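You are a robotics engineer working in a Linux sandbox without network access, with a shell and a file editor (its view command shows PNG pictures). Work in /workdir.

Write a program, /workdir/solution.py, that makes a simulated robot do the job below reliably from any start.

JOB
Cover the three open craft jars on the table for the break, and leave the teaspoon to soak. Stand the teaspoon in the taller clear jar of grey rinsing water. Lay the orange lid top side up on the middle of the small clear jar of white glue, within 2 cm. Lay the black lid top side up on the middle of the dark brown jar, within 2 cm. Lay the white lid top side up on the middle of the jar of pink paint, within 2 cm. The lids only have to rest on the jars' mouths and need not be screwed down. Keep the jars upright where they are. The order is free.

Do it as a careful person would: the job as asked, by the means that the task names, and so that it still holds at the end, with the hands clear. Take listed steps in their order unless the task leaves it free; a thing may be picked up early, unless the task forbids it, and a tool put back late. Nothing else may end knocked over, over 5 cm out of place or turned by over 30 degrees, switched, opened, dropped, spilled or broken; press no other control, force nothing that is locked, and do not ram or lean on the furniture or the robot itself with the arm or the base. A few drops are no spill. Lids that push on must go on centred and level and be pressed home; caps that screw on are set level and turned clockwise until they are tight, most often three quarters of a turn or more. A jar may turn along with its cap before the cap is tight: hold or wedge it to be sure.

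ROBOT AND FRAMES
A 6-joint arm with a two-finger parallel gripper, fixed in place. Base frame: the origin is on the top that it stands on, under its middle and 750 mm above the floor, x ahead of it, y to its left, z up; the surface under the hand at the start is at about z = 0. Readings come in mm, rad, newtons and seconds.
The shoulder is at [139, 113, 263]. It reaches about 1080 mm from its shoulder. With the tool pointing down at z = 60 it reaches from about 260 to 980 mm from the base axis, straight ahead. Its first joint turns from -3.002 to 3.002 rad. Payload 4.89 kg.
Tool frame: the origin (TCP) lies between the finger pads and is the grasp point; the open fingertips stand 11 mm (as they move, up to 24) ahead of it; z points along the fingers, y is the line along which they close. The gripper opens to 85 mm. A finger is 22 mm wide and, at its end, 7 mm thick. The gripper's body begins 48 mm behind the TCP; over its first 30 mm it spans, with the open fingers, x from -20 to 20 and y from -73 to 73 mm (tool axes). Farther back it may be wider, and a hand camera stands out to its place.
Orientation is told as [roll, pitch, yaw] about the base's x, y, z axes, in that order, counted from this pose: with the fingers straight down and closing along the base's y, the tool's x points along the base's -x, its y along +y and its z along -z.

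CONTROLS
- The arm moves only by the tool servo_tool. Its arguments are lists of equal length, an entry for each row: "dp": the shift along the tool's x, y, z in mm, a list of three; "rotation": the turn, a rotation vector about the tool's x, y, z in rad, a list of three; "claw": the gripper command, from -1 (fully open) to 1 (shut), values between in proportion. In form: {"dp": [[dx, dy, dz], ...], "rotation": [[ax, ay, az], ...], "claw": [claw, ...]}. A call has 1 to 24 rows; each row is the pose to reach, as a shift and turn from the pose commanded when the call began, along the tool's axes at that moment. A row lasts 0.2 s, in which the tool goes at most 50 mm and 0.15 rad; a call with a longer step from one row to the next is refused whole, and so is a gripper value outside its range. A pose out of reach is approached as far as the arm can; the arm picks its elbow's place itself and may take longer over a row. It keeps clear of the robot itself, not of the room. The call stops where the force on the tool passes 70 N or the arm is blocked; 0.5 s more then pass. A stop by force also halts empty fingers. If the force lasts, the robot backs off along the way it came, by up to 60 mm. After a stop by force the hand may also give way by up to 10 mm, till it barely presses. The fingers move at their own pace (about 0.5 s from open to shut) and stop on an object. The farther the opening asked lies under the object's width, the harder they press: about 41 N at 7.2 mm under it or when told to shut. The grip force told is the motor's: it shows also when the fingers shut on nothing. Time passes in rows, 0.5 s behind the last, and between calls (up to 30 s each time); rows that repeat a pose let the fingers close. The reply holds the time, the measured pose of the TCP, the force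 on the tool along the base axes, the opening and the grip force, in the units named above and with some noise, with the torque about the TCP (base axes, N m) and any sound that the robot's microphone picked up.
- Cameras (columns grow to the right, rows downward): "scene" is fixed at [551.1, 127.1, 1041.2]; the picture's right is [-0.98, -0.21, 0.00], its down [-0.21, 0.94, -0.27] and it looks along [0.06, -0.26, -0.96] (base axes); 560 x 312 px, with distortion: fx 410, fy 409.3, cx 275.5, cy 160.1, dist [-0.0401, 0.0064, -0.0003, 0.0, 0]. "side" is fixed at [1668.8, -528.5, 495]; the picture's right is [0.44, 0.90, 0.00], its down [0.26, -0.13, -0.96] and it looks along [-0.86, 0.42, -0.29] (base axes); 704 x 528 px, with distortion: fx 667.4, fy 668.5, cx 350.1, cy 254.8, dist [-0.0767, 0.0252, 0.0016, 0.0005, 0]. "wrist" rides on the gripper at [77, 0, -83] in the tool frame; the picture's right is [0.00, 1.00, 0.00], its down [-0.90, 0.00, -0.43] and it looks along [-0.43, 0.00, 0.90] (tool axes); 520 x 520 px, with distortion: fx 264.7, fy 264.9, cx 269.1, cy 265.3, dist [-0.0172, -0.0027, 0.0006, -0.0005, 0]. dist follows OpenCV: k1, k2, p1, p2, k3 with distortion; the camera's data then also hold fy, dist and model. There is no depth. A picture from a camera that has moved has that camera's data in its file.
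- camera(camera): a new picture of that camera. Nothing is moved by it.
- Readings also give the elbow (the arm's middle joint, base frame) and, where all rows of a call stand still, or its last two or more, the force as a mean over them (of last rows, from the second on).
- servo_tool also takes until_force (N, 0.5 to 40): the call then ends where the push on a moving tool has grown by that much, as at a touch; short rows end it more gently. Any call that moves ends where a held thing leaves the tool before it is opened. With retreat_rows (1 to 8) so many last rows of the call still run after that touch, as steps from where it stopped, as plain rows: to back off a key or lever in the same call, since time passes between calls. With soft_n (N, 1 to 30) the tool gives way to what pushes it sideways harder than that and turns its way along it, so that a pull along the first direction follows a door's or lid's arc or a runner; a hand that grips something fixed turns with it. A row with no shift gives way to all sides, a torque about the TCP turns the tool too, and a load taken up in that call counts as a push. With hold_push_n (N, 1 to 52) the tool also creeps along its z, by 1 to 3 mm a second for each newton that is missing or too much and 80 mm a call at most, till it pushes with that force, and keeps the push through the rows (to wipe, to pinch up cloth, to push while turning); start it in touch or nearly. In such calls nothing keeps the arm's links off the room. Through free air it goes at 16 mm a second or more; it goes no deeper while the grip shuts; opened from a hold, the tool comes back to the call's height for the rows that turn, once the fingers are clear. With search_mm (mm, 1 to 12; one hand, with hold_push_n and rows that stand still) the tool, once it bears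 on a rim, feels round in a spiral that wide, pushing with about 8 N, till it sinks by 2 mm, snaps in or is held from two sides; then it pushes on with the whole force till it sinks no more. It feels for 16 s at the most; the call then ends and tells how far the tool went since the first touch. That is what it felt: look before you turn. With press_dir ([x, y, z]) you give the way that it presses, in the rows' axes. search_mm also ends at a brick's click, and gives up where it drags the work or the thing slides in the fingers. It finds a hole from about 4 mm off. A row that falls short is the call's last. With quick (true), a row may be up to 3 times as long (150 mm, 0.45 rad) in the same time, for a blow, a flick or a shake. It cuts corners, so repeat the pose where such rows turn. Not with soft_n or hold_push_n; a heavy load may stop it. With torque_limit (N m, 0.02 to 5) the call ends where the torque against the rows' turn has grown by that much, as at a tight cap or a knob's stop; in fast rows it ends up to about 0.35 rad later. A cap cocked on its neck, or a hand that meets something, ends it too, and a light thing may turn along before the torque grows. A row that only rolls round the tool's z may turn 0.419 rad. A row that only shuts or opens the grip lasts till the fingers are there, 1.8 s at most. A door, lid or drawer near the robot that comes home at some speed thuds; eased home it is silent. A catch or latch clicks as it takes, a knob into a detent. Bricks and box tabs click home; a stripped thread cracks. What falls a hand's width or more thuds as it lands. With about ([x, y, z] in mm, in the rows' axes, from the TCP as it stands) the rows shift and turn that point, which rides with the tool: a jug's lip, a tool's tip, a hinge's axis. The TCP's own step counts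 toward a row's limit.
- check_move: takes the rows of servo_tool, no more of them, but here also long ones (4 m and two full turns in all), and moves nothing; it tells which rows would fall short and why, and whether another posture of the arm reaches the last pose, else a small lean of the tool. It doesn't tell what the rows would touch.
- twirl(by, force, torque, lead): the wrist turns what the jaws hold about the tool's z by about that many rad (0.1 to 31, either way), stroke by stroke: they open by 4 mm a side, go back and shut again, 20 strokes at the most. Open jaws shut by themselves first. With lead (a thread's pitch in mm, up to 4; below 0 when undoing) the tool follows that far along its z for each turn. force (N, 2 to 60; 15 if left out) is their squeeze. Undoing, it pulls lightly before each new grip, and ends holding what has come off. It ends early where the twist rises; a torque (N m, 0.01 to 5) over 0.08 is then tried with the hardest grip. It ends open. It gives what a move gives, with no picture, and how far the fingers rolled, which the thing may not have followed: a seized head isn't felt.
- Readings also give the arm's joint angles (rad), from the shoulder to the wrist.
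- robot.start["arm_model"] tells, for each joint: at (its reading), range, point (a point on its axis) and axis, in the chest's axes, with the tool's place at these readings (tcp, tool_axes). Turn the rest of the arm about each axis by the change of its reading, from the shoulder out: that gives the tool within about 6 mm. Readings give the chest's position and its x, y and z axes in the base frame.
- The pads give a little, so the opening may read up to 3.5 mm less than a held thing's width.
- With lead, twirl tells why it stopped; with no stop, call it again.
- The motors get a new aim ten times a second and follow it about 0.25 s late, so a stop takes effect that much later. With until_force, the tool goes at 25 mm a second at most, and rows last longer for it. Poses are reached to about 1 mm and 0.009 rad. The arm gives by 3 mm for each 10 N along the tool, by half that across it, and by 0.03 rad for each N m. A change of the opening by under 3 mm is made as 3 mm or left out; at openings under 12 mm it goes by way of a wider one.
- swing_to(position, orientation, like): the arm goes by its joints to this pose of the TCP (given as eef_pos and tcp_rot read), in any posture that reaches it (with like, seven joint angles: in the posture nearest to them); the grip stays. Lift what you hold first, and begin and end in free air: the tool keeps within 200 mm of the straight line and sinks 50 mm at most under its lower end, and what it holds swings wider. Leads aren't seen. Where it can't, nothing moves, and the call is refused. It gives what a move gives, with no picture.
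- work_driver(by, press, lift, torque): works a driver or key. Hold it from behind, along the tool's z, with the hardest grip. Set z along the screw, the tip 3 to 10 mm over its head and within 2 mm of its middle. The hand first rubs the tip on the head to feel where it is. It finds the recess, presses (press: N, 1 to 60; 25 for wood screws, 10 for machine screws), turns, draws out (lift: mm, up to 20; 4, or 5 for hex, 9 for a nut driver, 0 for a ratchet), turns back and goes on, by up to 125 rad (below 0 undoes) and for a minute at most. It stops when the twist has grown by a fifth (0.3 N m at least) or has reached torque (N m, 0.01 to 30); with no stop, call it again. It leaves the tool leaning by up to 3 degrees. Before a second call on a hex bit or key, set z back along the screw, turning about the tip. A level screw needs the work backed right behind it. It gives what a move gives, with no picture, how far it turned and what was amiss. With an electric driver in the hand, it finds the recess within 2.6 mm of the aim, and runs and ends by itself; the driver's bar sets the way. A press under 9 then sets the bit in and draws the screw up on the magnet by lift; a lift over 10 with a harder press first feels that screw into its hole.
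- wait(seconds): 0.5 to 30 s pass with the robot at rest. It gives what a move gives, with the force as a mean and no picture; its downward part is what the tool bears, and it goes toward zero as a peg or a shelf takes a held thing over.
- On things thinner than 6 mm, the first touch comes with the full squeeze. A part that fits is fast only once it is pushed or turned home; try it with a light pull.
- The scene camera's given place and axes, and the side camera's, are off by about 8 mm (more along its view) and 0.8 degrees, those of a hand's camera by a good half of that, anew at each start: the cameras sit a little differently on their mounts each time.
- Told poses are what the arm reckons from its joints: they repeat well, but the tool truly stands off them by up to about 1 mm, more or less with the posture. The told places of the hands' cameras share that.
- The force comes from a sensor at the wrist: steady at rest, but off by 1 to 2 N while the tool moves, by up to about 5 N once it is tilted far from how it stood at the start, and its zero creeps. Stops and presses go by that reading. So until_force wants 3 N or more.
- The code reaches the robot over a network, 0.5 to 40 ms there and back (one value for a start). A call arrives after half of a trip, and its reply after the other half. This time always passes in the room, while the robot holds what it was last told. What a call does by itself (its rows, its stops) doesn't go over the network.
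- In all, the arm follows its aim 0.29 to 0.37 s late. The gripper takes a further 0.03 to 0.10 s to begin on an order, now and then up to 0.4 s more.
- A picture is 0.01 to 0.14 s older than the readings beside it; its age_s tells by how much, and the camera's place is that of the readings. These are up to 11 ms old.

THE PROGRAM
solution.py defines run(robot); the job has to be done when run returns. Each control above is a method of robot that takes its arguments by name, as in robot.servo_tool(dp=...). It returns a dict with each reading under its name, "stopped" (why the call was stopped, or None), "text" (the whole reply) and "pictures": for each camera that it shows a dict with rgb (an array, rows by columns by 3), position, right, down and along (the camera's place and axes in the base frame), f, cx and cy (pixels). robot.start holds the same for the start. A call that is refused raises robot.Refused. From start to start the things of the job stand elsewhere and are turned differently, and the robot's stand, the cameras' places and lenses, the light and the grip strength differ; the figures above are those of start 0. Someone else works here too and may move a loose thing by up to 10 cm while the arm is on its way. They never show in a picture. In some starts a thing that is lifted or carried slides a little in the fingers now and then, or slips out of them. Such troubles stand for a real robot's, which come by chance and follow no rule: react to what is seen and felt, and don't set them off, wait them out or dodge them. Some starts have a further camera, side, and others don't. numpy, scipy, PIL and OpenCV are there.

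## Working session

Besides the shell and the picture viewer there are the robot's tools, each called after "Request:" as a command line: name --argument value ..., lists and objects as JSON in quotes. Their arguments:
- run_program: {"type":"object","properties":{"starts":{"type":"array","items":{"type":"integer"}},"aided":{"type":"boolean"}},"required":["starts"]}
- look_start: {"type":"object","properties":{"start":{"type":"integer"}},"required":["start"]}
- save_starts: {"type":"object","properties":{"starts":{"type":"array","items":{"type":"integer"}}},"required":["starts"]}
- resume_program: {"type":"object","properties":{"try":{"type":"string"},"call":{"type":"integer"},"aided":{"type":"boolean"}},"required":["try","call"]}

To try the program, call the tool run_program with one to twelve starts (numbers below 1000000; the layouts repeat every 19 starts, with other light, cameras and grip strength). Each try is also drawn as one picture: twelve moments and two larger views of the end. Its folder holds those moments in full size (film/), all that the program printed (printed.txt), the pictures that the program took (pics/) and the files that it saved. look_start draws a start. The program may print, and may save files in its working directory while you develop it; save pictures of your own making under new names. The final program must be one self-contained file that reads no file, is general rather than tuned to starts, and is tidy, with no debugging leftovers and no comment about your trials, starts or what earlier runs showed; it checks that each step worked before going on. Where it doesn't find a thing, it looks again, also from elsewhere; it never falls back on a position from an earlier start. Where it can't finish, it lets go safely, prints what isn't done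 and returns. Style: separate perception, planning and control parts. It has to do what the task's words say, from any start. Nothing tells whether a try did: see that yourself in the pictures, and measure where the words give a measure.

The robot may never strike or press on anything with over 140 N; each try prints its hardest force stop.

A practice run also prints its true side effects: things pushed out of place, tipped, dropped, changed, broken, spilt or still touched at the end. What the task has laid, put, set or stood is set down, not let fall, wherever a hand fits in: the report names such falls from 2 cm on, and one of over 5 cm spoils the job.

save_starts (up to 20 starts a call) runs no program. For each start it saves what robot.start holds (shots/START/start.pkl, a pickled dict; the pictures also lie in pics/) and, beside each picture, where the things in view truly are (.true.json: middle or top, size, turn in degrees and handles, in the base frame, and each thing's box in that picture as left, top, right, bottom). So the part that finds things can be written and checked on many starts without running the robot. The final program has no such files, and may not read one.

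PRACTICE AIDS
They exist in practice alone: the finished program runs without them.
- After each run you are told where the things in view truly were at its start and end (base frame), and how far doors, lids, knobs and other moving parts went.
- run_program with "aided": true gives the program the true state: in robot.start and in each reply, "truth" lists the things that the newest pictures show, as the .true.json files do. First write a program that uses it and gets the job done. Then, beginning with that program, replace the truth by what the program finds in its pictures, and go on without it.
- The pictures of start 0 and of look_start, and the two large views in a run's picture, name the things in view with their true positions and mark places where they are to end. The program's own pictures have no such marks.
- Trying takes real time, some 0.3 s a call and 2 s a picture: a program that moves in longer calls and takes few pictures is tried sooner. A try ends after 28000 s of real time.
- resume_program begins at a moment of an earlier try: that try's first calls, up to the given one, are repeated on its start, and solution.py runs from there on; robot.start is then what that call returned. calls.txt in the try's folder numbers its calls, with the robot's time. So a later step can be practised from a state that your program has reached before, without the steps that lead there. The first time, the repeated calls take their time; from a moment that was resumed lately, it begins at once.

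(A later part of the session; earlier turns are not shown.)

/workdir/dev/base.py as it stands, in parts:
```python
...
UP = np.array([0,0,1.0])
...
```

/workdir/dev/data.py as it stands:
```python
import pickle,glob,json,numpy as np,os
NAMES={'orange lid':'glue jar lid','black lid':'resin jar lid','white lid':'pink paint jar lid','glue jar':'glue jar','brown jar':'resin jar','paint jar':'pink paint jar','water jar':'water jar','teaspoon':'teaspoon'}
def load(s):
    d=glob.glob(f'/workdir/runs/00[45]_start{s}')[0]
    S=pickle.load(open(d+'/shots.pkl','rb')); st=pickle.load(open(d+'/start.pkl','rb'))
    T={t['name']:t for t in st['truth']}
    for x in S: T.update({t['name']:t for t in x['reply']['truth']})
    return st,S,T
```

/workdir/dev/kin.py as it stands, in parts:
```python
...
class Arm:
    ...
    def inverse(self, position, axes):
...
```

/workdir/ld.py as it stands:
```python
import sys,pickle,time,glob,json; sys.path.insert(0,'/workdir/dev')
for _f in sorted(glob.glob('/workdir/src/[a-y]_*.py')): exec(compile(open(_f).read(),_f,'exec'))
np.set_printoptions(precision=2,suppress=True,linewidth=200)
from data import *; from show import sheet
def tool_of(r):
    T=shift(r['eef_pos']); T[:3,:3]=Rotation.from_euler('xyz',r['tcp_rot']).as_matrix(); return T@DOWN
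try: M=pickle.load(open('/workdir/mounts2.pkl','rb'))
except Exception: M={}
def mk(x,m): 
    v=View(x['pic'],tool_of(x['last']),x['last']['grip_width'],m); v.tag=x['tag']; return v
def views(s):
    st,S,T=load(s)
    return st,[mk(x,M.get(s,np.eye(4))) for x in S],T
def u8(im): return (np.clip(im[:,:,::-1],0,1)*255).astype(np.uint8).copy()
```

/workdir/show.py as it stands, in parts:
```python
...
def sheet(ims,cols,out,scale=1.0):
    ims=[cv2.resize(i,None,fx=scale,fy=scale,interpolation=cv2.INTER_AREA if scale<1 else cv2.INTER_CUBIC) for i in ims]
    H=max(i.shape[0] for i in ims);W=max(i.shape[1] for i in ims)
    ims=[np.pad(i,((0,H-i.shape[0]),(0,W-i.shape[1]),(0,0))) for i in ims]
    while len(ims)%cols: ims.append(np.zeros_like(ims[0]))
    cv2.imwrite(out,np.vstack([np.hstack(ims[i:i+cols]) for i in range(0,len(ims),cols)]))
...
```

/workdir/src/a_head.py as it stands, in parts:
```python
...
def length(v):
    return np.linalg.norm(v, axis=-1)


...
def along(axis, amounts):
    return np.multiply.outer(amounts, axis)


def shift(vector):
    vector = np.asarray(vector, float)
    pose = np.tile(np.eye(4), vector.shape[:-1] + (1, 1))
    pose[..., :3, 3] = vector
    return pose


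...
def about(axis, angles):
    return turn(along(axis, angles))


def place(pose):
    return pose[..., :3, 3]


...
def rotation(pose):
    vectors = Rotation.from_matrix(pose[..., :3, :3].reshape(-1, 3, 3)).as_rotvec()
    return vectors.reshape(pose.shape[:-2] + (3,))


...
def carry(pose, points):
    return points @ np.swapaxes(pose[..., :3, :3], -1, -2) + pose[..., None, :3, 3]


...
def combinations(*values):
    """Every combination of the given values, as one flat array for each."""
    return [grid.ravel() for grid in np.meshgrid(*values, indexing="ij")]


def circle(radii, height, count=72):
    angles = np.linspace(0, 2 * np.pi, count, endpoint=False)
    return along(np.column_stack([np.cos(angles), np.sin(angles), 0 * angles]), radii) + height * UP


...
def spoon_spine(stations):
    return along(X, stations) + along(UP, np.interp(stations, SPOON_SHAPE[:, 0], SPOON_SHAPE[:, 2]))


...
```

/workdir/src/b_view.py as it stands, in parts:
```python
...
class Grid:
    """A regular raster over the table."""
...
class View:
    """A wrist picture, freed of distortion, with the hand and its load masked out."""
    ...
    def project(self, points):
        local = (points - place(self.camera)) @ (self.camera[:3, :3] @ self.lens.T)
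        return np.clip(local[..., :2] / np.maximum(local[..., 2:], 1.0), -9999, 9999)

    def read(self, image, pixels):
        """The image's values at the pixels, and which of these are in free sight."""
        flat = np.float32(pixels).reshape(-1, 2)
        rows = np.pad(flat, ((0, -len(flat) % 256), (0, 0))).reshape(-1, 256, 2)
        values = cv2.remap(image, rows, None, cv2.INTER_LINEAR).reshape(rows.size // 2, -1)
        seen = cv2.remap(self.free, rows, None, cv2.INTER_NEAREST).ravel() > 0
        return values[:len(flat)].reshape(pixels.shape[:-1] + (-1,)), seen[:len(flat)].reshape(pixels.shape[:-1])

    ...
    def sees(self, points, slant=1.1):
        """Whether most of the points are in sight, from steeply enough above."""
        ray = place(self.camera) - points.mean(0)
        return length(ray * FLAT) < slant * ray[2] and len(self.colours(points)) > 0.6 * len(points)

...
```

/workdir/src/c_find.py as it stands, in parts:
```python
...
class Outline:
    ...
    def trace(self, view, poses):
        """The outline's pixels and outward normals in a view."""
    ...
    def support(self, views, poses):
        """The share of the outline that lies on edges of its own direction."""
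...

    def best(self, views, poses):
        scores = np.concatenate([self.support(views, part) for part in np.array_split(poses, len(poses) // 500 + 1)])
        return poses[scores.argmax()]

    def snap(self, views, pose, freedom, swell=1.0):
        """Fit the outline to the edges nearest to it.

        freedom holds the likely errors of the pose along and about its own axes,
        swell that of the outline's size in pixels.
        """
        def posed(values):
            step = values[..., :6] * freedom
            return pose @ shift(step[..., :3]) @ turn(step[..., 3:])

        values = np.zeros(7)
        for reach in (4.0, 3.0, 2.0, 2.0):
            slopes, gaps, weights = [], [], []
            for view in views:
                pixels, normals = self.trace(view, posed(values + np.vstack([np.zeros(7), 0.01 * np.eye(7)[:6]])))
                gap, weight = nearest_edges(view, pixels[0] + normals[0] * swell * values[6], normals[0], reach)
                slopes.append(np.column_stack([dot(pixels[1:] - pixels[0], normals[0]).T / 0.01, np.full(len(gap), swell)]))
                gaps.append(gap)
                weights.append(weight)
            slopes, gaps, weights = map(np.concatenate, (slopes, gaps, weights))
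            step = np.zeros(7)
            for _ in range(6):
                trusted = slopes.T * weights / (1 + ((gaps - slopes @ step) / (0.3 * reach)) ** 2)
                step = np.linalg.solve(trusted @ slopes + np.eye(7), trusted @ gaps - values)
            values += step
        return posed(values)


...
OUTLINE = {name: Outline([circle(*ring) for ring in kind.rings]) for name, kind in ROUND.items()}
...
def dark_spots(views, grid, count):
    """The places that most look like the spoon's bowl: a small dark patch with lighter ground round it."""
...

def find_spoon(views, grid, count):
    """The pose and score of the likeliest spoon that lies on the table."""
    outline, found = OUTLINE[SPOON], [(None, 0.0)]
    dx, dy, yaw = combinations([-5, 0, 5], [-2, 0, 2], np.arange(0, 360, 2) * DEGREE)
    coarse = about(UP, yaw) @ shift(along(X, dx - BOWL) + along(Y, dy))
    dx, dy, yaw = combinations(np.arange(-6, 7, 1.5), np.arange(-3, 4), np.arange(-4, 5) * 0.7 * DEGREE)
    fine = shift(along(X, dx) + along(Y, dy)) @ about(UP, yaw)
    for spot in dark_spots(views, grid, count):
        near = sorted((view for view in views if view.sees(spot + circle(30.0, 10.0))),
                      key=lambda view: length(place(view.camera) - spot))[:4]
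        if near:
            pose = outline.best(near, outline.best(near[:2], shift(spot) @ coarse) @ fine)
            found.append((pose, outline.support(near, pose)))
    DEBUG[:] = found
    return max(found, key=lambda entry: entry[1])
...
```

```bash
cd /workdir && cat > t6.py <<'EOF'
from ld import *
B=[]
for s in (20,21,22,27,31,33,34,35,37,25):
    st,V,T=views(s); t=T['teaspoon']; P=shift(np.array(t['centre'])*FLAT)@about(UP,t['yaw']*DEGREE)
    x,y=np.meshgrid(np.arange(-90,90,180/380),np.arange(-30,30,180/380)); pts=carry(P,(spoon_spine(x.ravel())+along(Y,y.ravel()))).reshape(x.shape+(3,))
    near=sorted([v for v in V if v.tag=='survey' and v.sees(carry(P,OUTLINE[SPOON].points))],key=lambda v:length(place(v.camera)-place(P)))[:3]
    C=[v for v in V if v.tag=='teaspoon']
    ims=[u8(v.read(v.rgb,v.project(pts))[0]) for v in C+near]
    while len(ims)<4: ims.append(ims[0]*0)
    g=Grid([place(v.camera) for v in V if v.tag=='survey'],250,1.5); S=[v for v in V if v.tag=='survey']
    find_spoon(S,g,25); Q=max((d for d in DEBUG[1:] if length(place(d[0])-place(P))>25),key=lambda d:d[1])[0]
    pts=carry(Q,(spoon_spine(x.ravel())+along(Y,y.ravel()))).reshape(x.shape+(3,)); v=min((v for v in S if v.sees(carry(Q,OUTLINE[SPOON].points),2)),key=lambda v:length(place(v.camera)-place(Q)))
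    B+=ims+[u8(v.read(v.rgb,v.project(pts))[0])]
sheet(B,5,'view/s.png')
EOF
python3 t6.py
```

```text
Traceback (most recent call last):
  File "/workdir/t6.py", line 12, in <module>
    pts=carry(Q,(spoon_spine(x.ravel())+along(Y,y.ravel()))).reshape(x.shape+(3,)); v=min((v for v in S if v.sees(carry(Q,OUTLINE[SPOON].points),2)),key=lambda v:length(place(v.camera)-place(Q)))
                                                                                      ~~~^^^^^^^^^^^^^^^^^^^^^^^^^^^^^^^^^^^^^^^^^^^^^^^^^^^^^^^^^^^^^^^^^^^^^^^^^^^^^^^^^^^^^^^^^^^^^^^^^^^^^^^^^^
ValueError: min() iterable argument is empty
```

View /workdir/view/s.png

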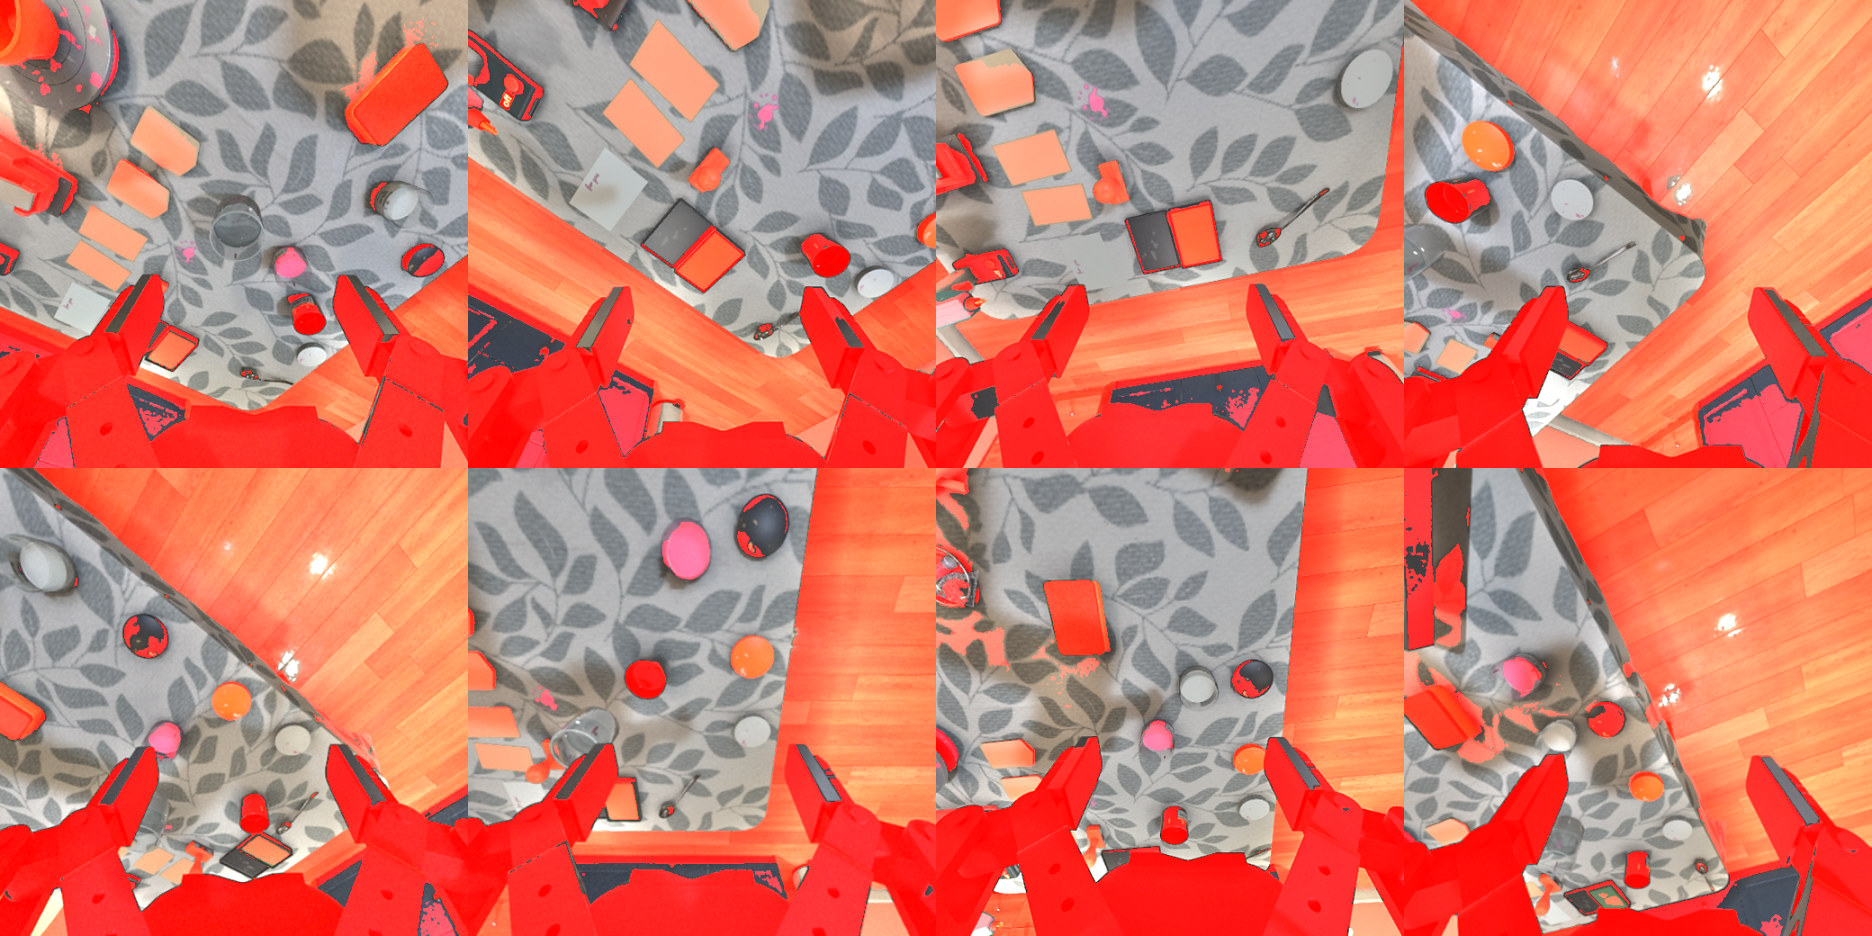

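```bash
cd /workdir && sed -i 's/v.sees(carry(Q,OUTLINE\[SPOON\].points),2)/v.sees(carry(Q,OUTLINE[SPOON].points[35:-35]),2)/' t6.py && rm view/s.png && python3 t6.py
```

```text
Traceback (most recent call last):
  File "/workdir/t6.py", line 12, in <module>
    pts=carry(Q,(spoon_spine(x.ravel())+along(Y,y.ravel()))).reshape(x.shape+(3,)); v=min((v for v in S if v.sees(carry(Q,OUTLINE[SPOON].points[35:-35]),2)),key=lambda v:length(place(v.camera)-place(Q)))
                                                                                      ~~~^^^^^^^^^^^^^^^^^^^^^^^^^^^^^^^^^^^^^^^^^^^^^^^^^^^^^^^^^^^^^^^^^^^^^^^^^^^^^^^^^^^^^^^^^^^^^^^^^^^^^^^^^^^^^^^^^^
ValueError: min() iterable argument is empty
```

View /workdir/view/s.png

```text
The path /workdir/view/s.png does not exist. Please provide a valid path.
```

```bash
cd /workdir && sed -i 's/v=min((v for v in S if .*,2)),key=lambda v:length(place(v.camera)-place(Q)))/v=max(S,key=lambda v:len(v.colours(carry(Q,OUTLINE[SPOON].points)))-0.05*length(place(v.camera)-place(Q)))/' t6.py && python3 t6.py && echo ok
```

```text
ok
```

View /workdir/view/s.png

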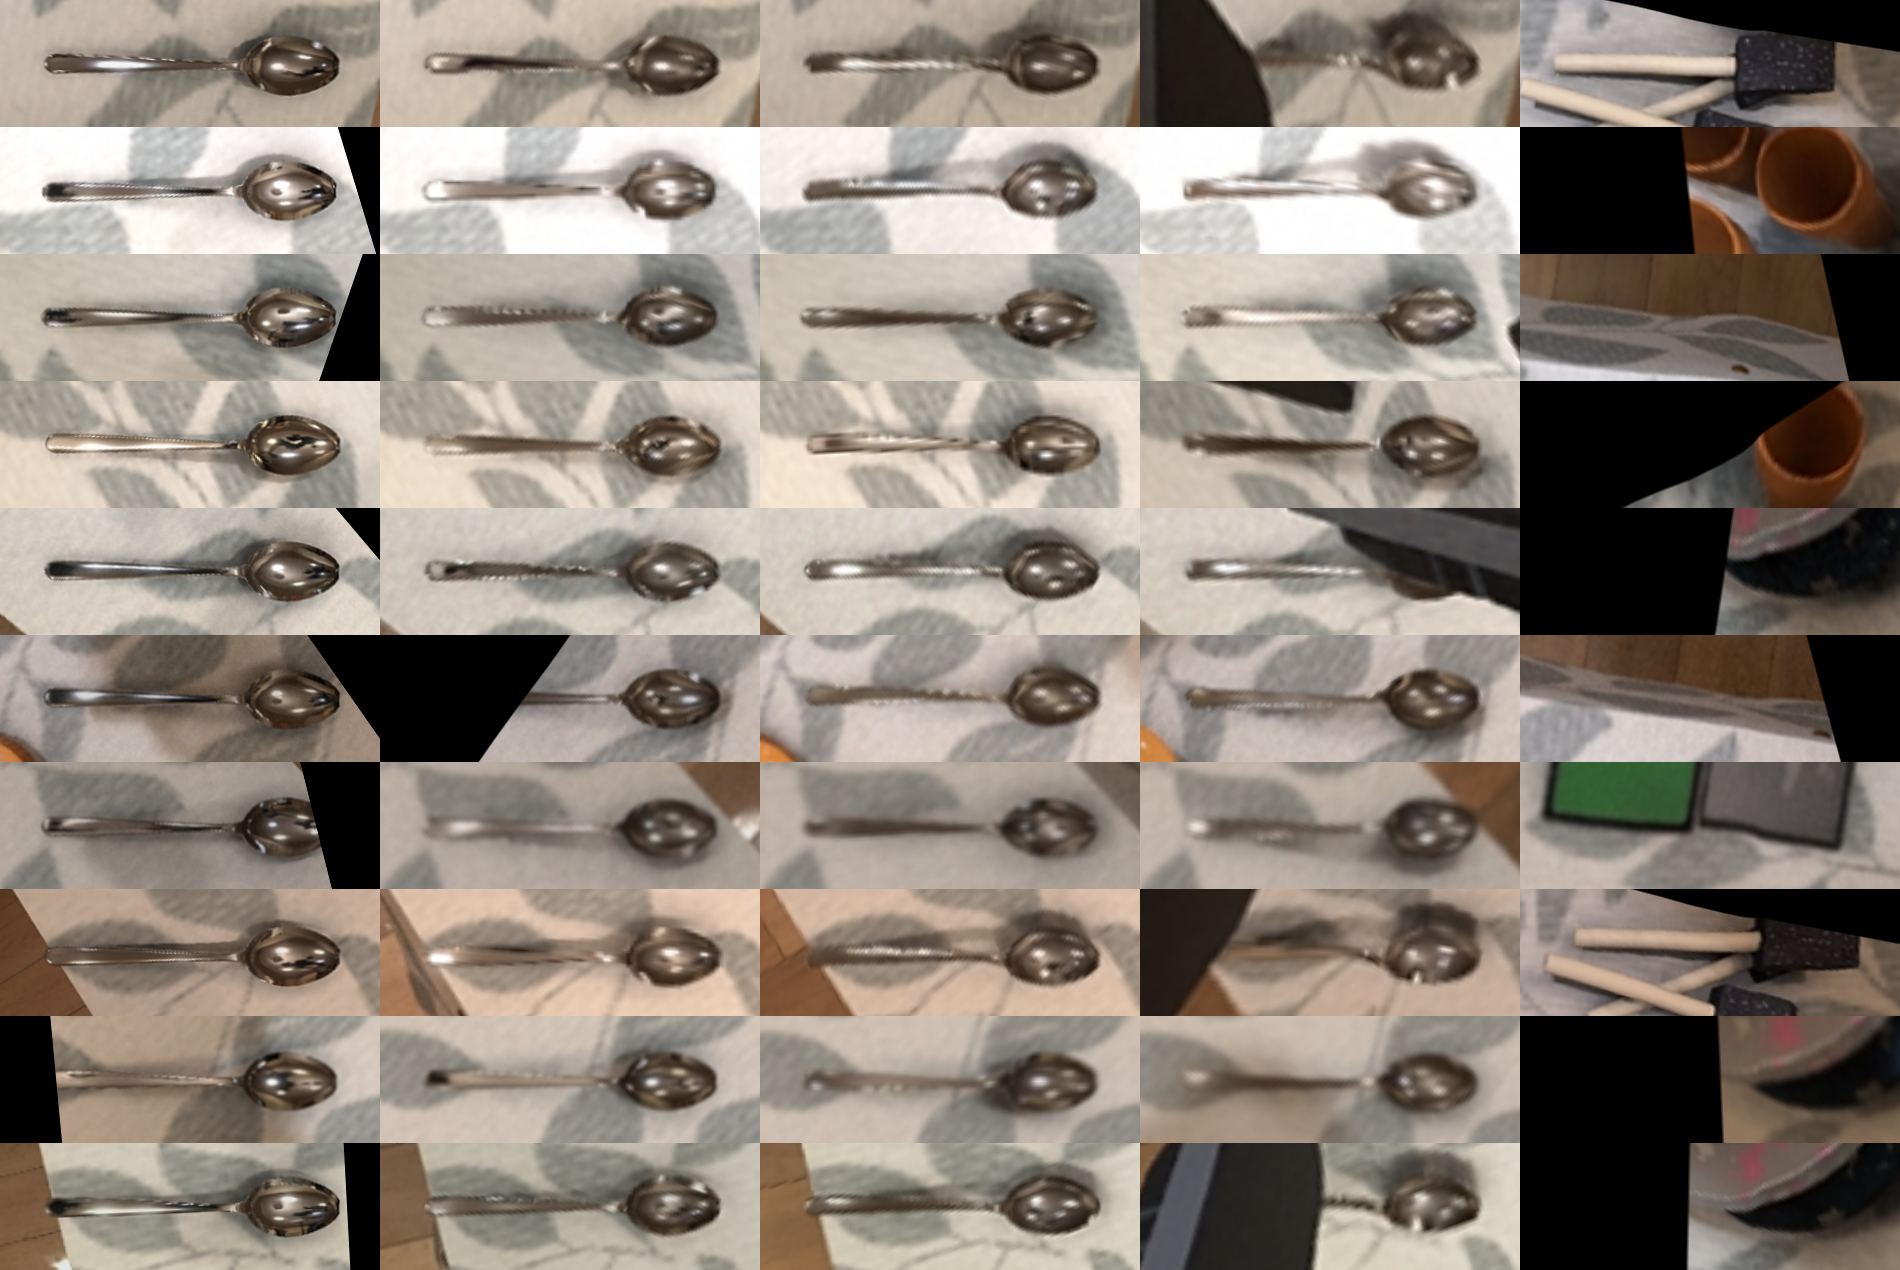

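```bash
cd /workdir && python3 - <<'EOF'
p='src/c_find.py'; s=open(p).read()
i=s.index('def find_spoon(')
s=s[:i]+'''def spoon_contrast(views, poses):
    """How clearly the handle and the bowl are each darker than what lies on both their sides."""
    stations = np.r_[-66:21:4.0, 28:68:3.0]
    half = np.interp(stations, SPOON_SHAPE[:, 0], SPOON_SHAPE[:, 1])
    sections = spoon_spine(stations)[:, None] + along(Y, np.outer(half, (-1, -0.65, 0, 0.65, 1)) + (-3.5, 0, 0, 0, 3.5))
    total = weight = 0.0
    for view in views:
        pixels = view.project(carry(poses, sections.reshape(-1, 3))).reshape(poses.shape[:-2] + (-1, 5, 2))
        level, seen = view.read(view.level[..., 1], pixels)
        beside, inside = level[..., ::4, 0].min(-1), level[..., 1:4, 0]
        inside = np.where(stations < 25, inside.min(-1), inside[..., ::2].max(-1))
        total += np.tanh((beside - inside) / 0.2) * seen.all(-1)
        weight += seen.all(-1)
    contrast = np.maximum(total / np.maximum(weight, 1), 0)
    return np.sqrt(contrast[..., stations < 25].mean(-1) * contrast[..., stations > 25].mean(-1))


def spoon_score(views, poses):
    return np.sqrt(spoon_contrast(views, poses) * np.maximum(OUTLINE[SPOON].support(views, poses), 0))


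def likeliest(score, views, poses):
    """The pose that scores highest in the views."""
    return poses[np.concatenate([score(views, part) for part in np.array_split(poses, len(poses) // 500 + 1)]).argmax()]


def find_spoon(views, grid, count):
    """The pose and score of the likeliest spoon that lies on the table."""
    dx, dy, yaw = combinations([-5, 0, 5], [-3, 0, 3], np.arange(0, 360, 2) * DEGREE)
    coarse = about(UP, yaw) @ shift(along(X, dx - BOWL) + along(Y, dy))
    dx, dy, yaw = combinations(np.arange(-6, 7, 1.5), np.arange(-3, 4), np.arange(-4, 5) * 0.7 * DEGREE)
    fine = shift(along(X, dx) + along(Y, dy)) @ about(UP, yaw)
    found = [(None, 0.0)]
    for spot in dark_spots(views, grid, count):
        near = sorted((view for view in views if view.sees(spot + circle(30.0, 10.0))),
                      key=lambda view: length(place(view.camera) - spot))[:4]
        if near:
            pose = likeliest(spoon_score, near, likeliest(spoon_contrast, near, shift(spot) @ coarse) @ fine)
            found.append((pose, spoon_score(near, pose)))
    DEBUG[:] = found
    return max(found, key=lambda entry: entry[1])
DEBUG=[]
'''
a=s.index('    def best(self'); b=s.index('    def snap(')
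s=s[:a]+s[b:]
open(p,'w').write(s)
EOF
cat > t5.py <<'EOF'
from ld import *
for s in range(19,38):
    st,V,T=views(s); S=[v for v in V if v.tag=='survey']
    g=Grid([place(v.camera) for v in S],250,1.5); t=time.time(); line=f'{s} '
    tt=T['teaspoon']; c=np.array(tt['centre'])*FLAT
    p,sc=find_spoon(S,g,40); k=[i for i,d in enumerate(DEBUG) if d[0] is p]; others=max(d[1] for d in DEBUG[1:] if length(place(d[0])-c)>25)
    line+=f"| spoon {sc:.2f}/{others:.2f} rank {k} err {length(place(p)-c):.1f}"
    t2=time.time()-t
    C=[v for v in V if v.tag=='teaspoon']; p,sc=find_spoon(C,Grid(c,170,1.5),8); q=OUTLINE[SPOON].snap(C,p,(3,3,0,0,0,.05),0.5)
    others=max([0]+[d[1] for d in DEBUG[1:] if length(place(d[0])-c)>25])
    e=inverse(shift(c)@about(UP,tt['yaw']*DEGREE))@q; e0=inverse(shift(c)@about(UP,tt['yaw']*DEGREE))@p
    print(line,f'close {sc:.2f}/{others:.2f}',place(e0)[:2],round(rotation(e0)[2]/DEGREE,1),place(e)[:2],round(rotation(e)[2]/DEGREE,1),round(t2,1))
EOF
python3 t5.py
```

```text
19 | spoon 0.78/0.50 rank [9] err 0.8 close 0.83/0.24 [-0.29  0.26] 1.1 [0.31 0.36] 0.8 2.2
20 | spoon 0.67/0.50 rank [15] err 3.4 close 0.76/0.39 [1.69 0.8 ] 0.3 [1.6  0.73] 0.1 2.4
21 | spoon 0.57/0.47 rank [19] err 2.4 close 0.75/0.29 [-4.45 -1.29] 0.3 [-4.12 -2.31] -0.7 2.1
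22 | spoon 0.59/0.38 rank [5] err 2.7 close 0.63/0.17 [-4.81  0.1 ] 1.0 [-4.59  0.35] 0.2 2.8
23 | spoon 0.60/0.45 rank [2] err 2.3 close 0.60/0.30 [3.9  0.64] 0.7 [0.84 0.28] -0.0 2.9
24 | spoon 0.60/0.45 rank [2] err 0.4 close 0.87/0.33 [-0.34  0.53] 0.2 [-0.07  0.88] -0.1 2.6
25 | spoon 0.68/0.41 rank [5] err 3.0 close 0.73/0.21 [ 2.66 -0.39] -0.0 [ 1.59 -0.14] 0.2 2.2
26 | spoon 0.60/0.37 rank [6] err 4.9 close 0.69/0.17 [-0.   -1.52] 1.0 [ 0.09 -1.27] 1.0 2.8
27 | spoon 0.75/0.48 rank [12] err 4.1 close 0.72/0.37 [ 0.95 -0.27] 1.2 [ 1.98 -0.58] 0.9 2.4
28 | spoon 0.58/0.51 rank [19] err 1.8 close 0.85/0.34 [ 0.77 -0.82] 0.0 [ 0.58 -0.27] -0.4 2.2
29 | spoon 0.80/0.44 rank [2] err 2.1 close 0.82/0.24 [ 1.2  -0.95] -0.4 [ 0.72 -1.24] -0.2 2.8
30 | spoon 0.67/0.40 rank [6] err 2.2 close 0.73/0.42 [ 0.85 -0.  ] -0.6 [-0.01 -0.29] -0.4 2.4
31 | spoon 0.58/0.46 rank [5] err 2.1 close 0.82/0.21 [ 2.25 -0.7 ] 0.7 [ 1.68 -0.12] 0.1 2.6
32 | spoon 0.77/0.38 rank [9] err 1.2 close 0.78/0.26 [ 1.44 -0.75] 0.1 [ 2.47 -0.73] 0.5 2.7
33 | spoon 0.80/0.49 rank [5] err 1.7 close 0.49/0.31 [6.   2.02] -4.0 [5.84 1.77] -3.8 2.9
34 | spoon 0.64/0.44 rank [4] err 2.9 close 0.72/0.21 [-3.16  0.09] 1.0 [0.38 0.23] 0.6 2.7
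35 | spoon 0.48/0.48 rank [2] err 835.0 close 0.76/0.27 [1.46 0.21] 1.1 [1.88 0.89] 0.9 2.6
36 | spoon 0.61/0.42 rank [1] err 3.0 close 0.67/0.30 [ 1.39 -1.63] 0.7 [ 1.07 -0.88] -0.2 2.8
37 | spoon 0.77/0.44 rank [8] err 0.9 close 0.54/0.22 [-4.14  4.6 ] -2.3 [-4.12  4.12] -2.4 2.6
```

```bash
cd /workdir && cat > t6.py <<'EOF'
from ld import *
B=[]
def draw(v,outline,p,col,im=None,k=3):
    im=cv2.resize(u8(v.rgb),None,fx=k,fy=k,interpolation=cv2.INTER_CUBIC) if im is None else im
    px,_=outline.trace(v,p)
    for q in px: cv2.circle(im,tuple(np.int32((q+.5)*k-.5).tolist()),1,col,-1)
    return im
for s in (21,22,33,37):
    st,V,T=views(s); t=T['teaspoon']; c=np.array(t['centre'])*FLAT; P=shift(c)@about(UP,t['yaw']*DEGREE)
    C=[v for v in V if v.tag=='teaspoon']; v=C[0]; p,sc=find_spoon(C,Grid(c,170,1.5),8)
    print(s,sc,spoon_score(C,P),spoon_contrast(C,P),spoon_contrast(C,p),[ (place(inverse(P)@d[0])[:2],round(d[1],2)) for d in DEBUG[1:4]])
    im=draw(v,OUTLINE[SPOON],P,(0,255,0)); draw(v,OUTLINE[SPOON],p,(0,0,255),im)
    u,w=np.int32(v.project(c)*3); B.append(im[max(w-330,0):w+330,max(u-330,0):u+330])
sheet(B,4,'view/s.png',0.72)
EOF
python3 t6.py
```

```text
21 0.7482336619275767 0.815508180300518 0.9271027846612607 0.9290817148583806 [(array([ 2.33, -1.23]), np.float64(0.74)), (array([-4.45, -1.29]), np.float64(0.75)), (array([-101.81, -119.99]), np.float64(0.2))]
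22 0.628990097634541 0.7005972035021504 0.6311790535100233 0.6131654695066489 [(array([-61.7 , -81.49]), np.float64(0.16)), (array([ -64.5 , -116.77]), np.float64(0.17)), (array([-4.81,  0.1 ]), np.float64(0.63))]
33 0.4936569578175268 0.6544483643756549 0.6973207735376676 0.5940907240600312 [(array([ -7.53, 141.71]), np.float64(0.07)), (array([-60.97,   6.42]), np.float64(0.31)), (array([6.  , 2.02]), np.float64(0.49))]
37 0.5427223584174238 0.5551016323890415 0.5044002134120089 0.6335681100415539 [(array([101.94,  -1.23]), np.float64(0.04)), (array([-4.14,  4.6 ]), np.float64(0.54)), (array([ 114.63, -135.53]), np.float64(0.0))]
```

View /workdir/view/s.png

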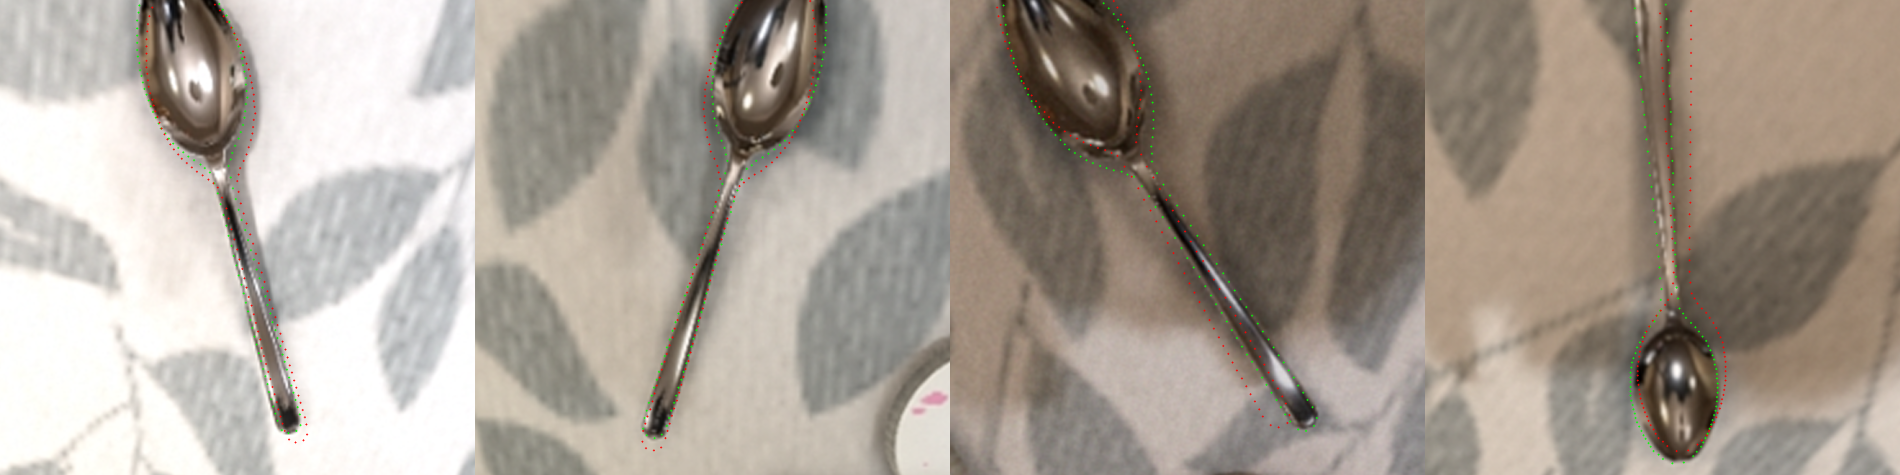

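```bash
cd /workdir && cat > t1.py <<'EOF'
from ld import *
ims=[]
for s in range(19):
    d=pickle.load(open(f'shots/{s}/start.pkl','rb')); p=d['pictures']['scene']
    aim=p['position']-p['along']*p['position'][2]/p['along'][2]; az=np.arctan2(aim[1],aim[0]-60)/DEGREE
    print(s,round(az),'side' in d['pictures'],d['eef_pos'],d['joint angles'][:2],d['chest position'],end=' | ')
    if az>50 and 'side' in d['pictures'] and len(ims)<3:
        q=d['pictures']['side']; v=View(q,np.eye(4),85,np.eye(4)); im=u8(v.rgb**0.7)
        for z in range(100,1000,20): cv2.circle(im,np.int32(v.project(np.array([-70,-165,z]))).tolist(),2,(0,255,0),-1)
        for x in(-110,160):
            for y in(-220,120): cv2.circle(im,np.int32(v.project(np.array([x,y,100]))).tolist(),3,(0,0,255),-1)
        ims.append(im)
sheet(ims,3,'view/s.png',0.9)
EOF
python3 t1.py; python3 - <<'EOF'
import pickle,numpy as np
for s in (19,22,27,30,32):
    import glob
    S=pickle.load(open(glob.glob(f'/workdir/runs/00[45]_start{s}')[0]+'/shots.pkl','rb'))
    print(s,[(round(x['last']['joint angles'][0],2),round(x['last']['joint angles'][1],2)) for x in S if x['last']['joint angles'][1]<-0.1])
EOF
```

```text
0 -16 True [445.9, -106.4, 306.6] [-0.609, -0.22] [0.1, 0.0, 263.0] | 1 -13 True [558.1, 20.7, 397.4] [-0.232, -0.021] [-0.1, 0.2, 263.0] | 2 -15 True [436.8, -234.5, 292.2] [-0.864, -0.089] [-0.1, 0.0, 263.0] | 3 -49 True [371.1, -235.3, 364.0] [-0.998, -0.286] [0.0, 0.0, 262.7] | 4 -8 True [470.0, 208.8, 309.7] [0.176, -0.065] [0.1, 0.0, 263.0] | 5 -8 True [471.1, 178.4, 398.4] [0.106, -0.147] [0.1, 0.1, 263.2] | 6 -7 True [474.7, 254.3, 328.2] [0.271, -0.014] [0.1, 0.2, 262.9] | 7 -52 True [141.5, -541.0, 345.3] [-1.669, 0.12] [0.0, -0.0, 263.0] | 8 -50 True [562.8, -314.4, 291.5] [-0.787, 0.265] [0.1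, -0.1, 263.0] | 9 -13 True [500.8, -198.2, 384.1] [-0.703, -0.054] [-0.1, 0.0, 263.0] | 10 -1 True [584.8, 75.7, 387.6] [-0.113, 0.059] [-0.2, -0.1, 263.1] | 11 94 True [-29.6, 446.6, 327.0] [1.471, -0.091] [0.1, 0.0, 263.2] | 12 -46 True [260.5, -546.9, 394.8] [-1.45, 0.183] [0.1, 0.1, 262.9] | 13 -20 True [495.6, -271.8, 377.6] [-0.822, 0.023] [0.2, -0.0, 263.0] | 14 -15 True [501.1, -29.2, 393.6] [-0.375, -0.161] [0.1, -0.0, 263.0] | 15 8 True [393.9, 307.4, 337.1] [0.443, -0.103] [0.0, 0.0, 263.0] | 16 -61 True [84.4, -596.9, 340.8] [-1.756, 0.241] [0.0, 0.1, 262.8] | 17 -54 True [169.3, -578.4, 315.9] [-1.613, 0.236] [-0.2, -0.2, 263.0] | 18 -3 True [449.4, 165.8, 377.9] [0.08, -0.204] [0.1, 0.1, 263.2] | 19 [(-1.08, -0.27), (-0.64, -0.38), (-0.12, -0.27)]
22 [(-1.64, -0.26), (-1.2, -0.38), (-0.68, -0.27)]
27 [(-1.85, -0.27), (-1.44, -0.38), (-0.91, -0.27)]
30 [(0.98, -0.26), (1.48, -0.2), (1.49, -0.2), (1.54, -0.18)]
32 [(-1.17, -0.26), (-0.73, -0.38), (-0.2, -0.27)]
```

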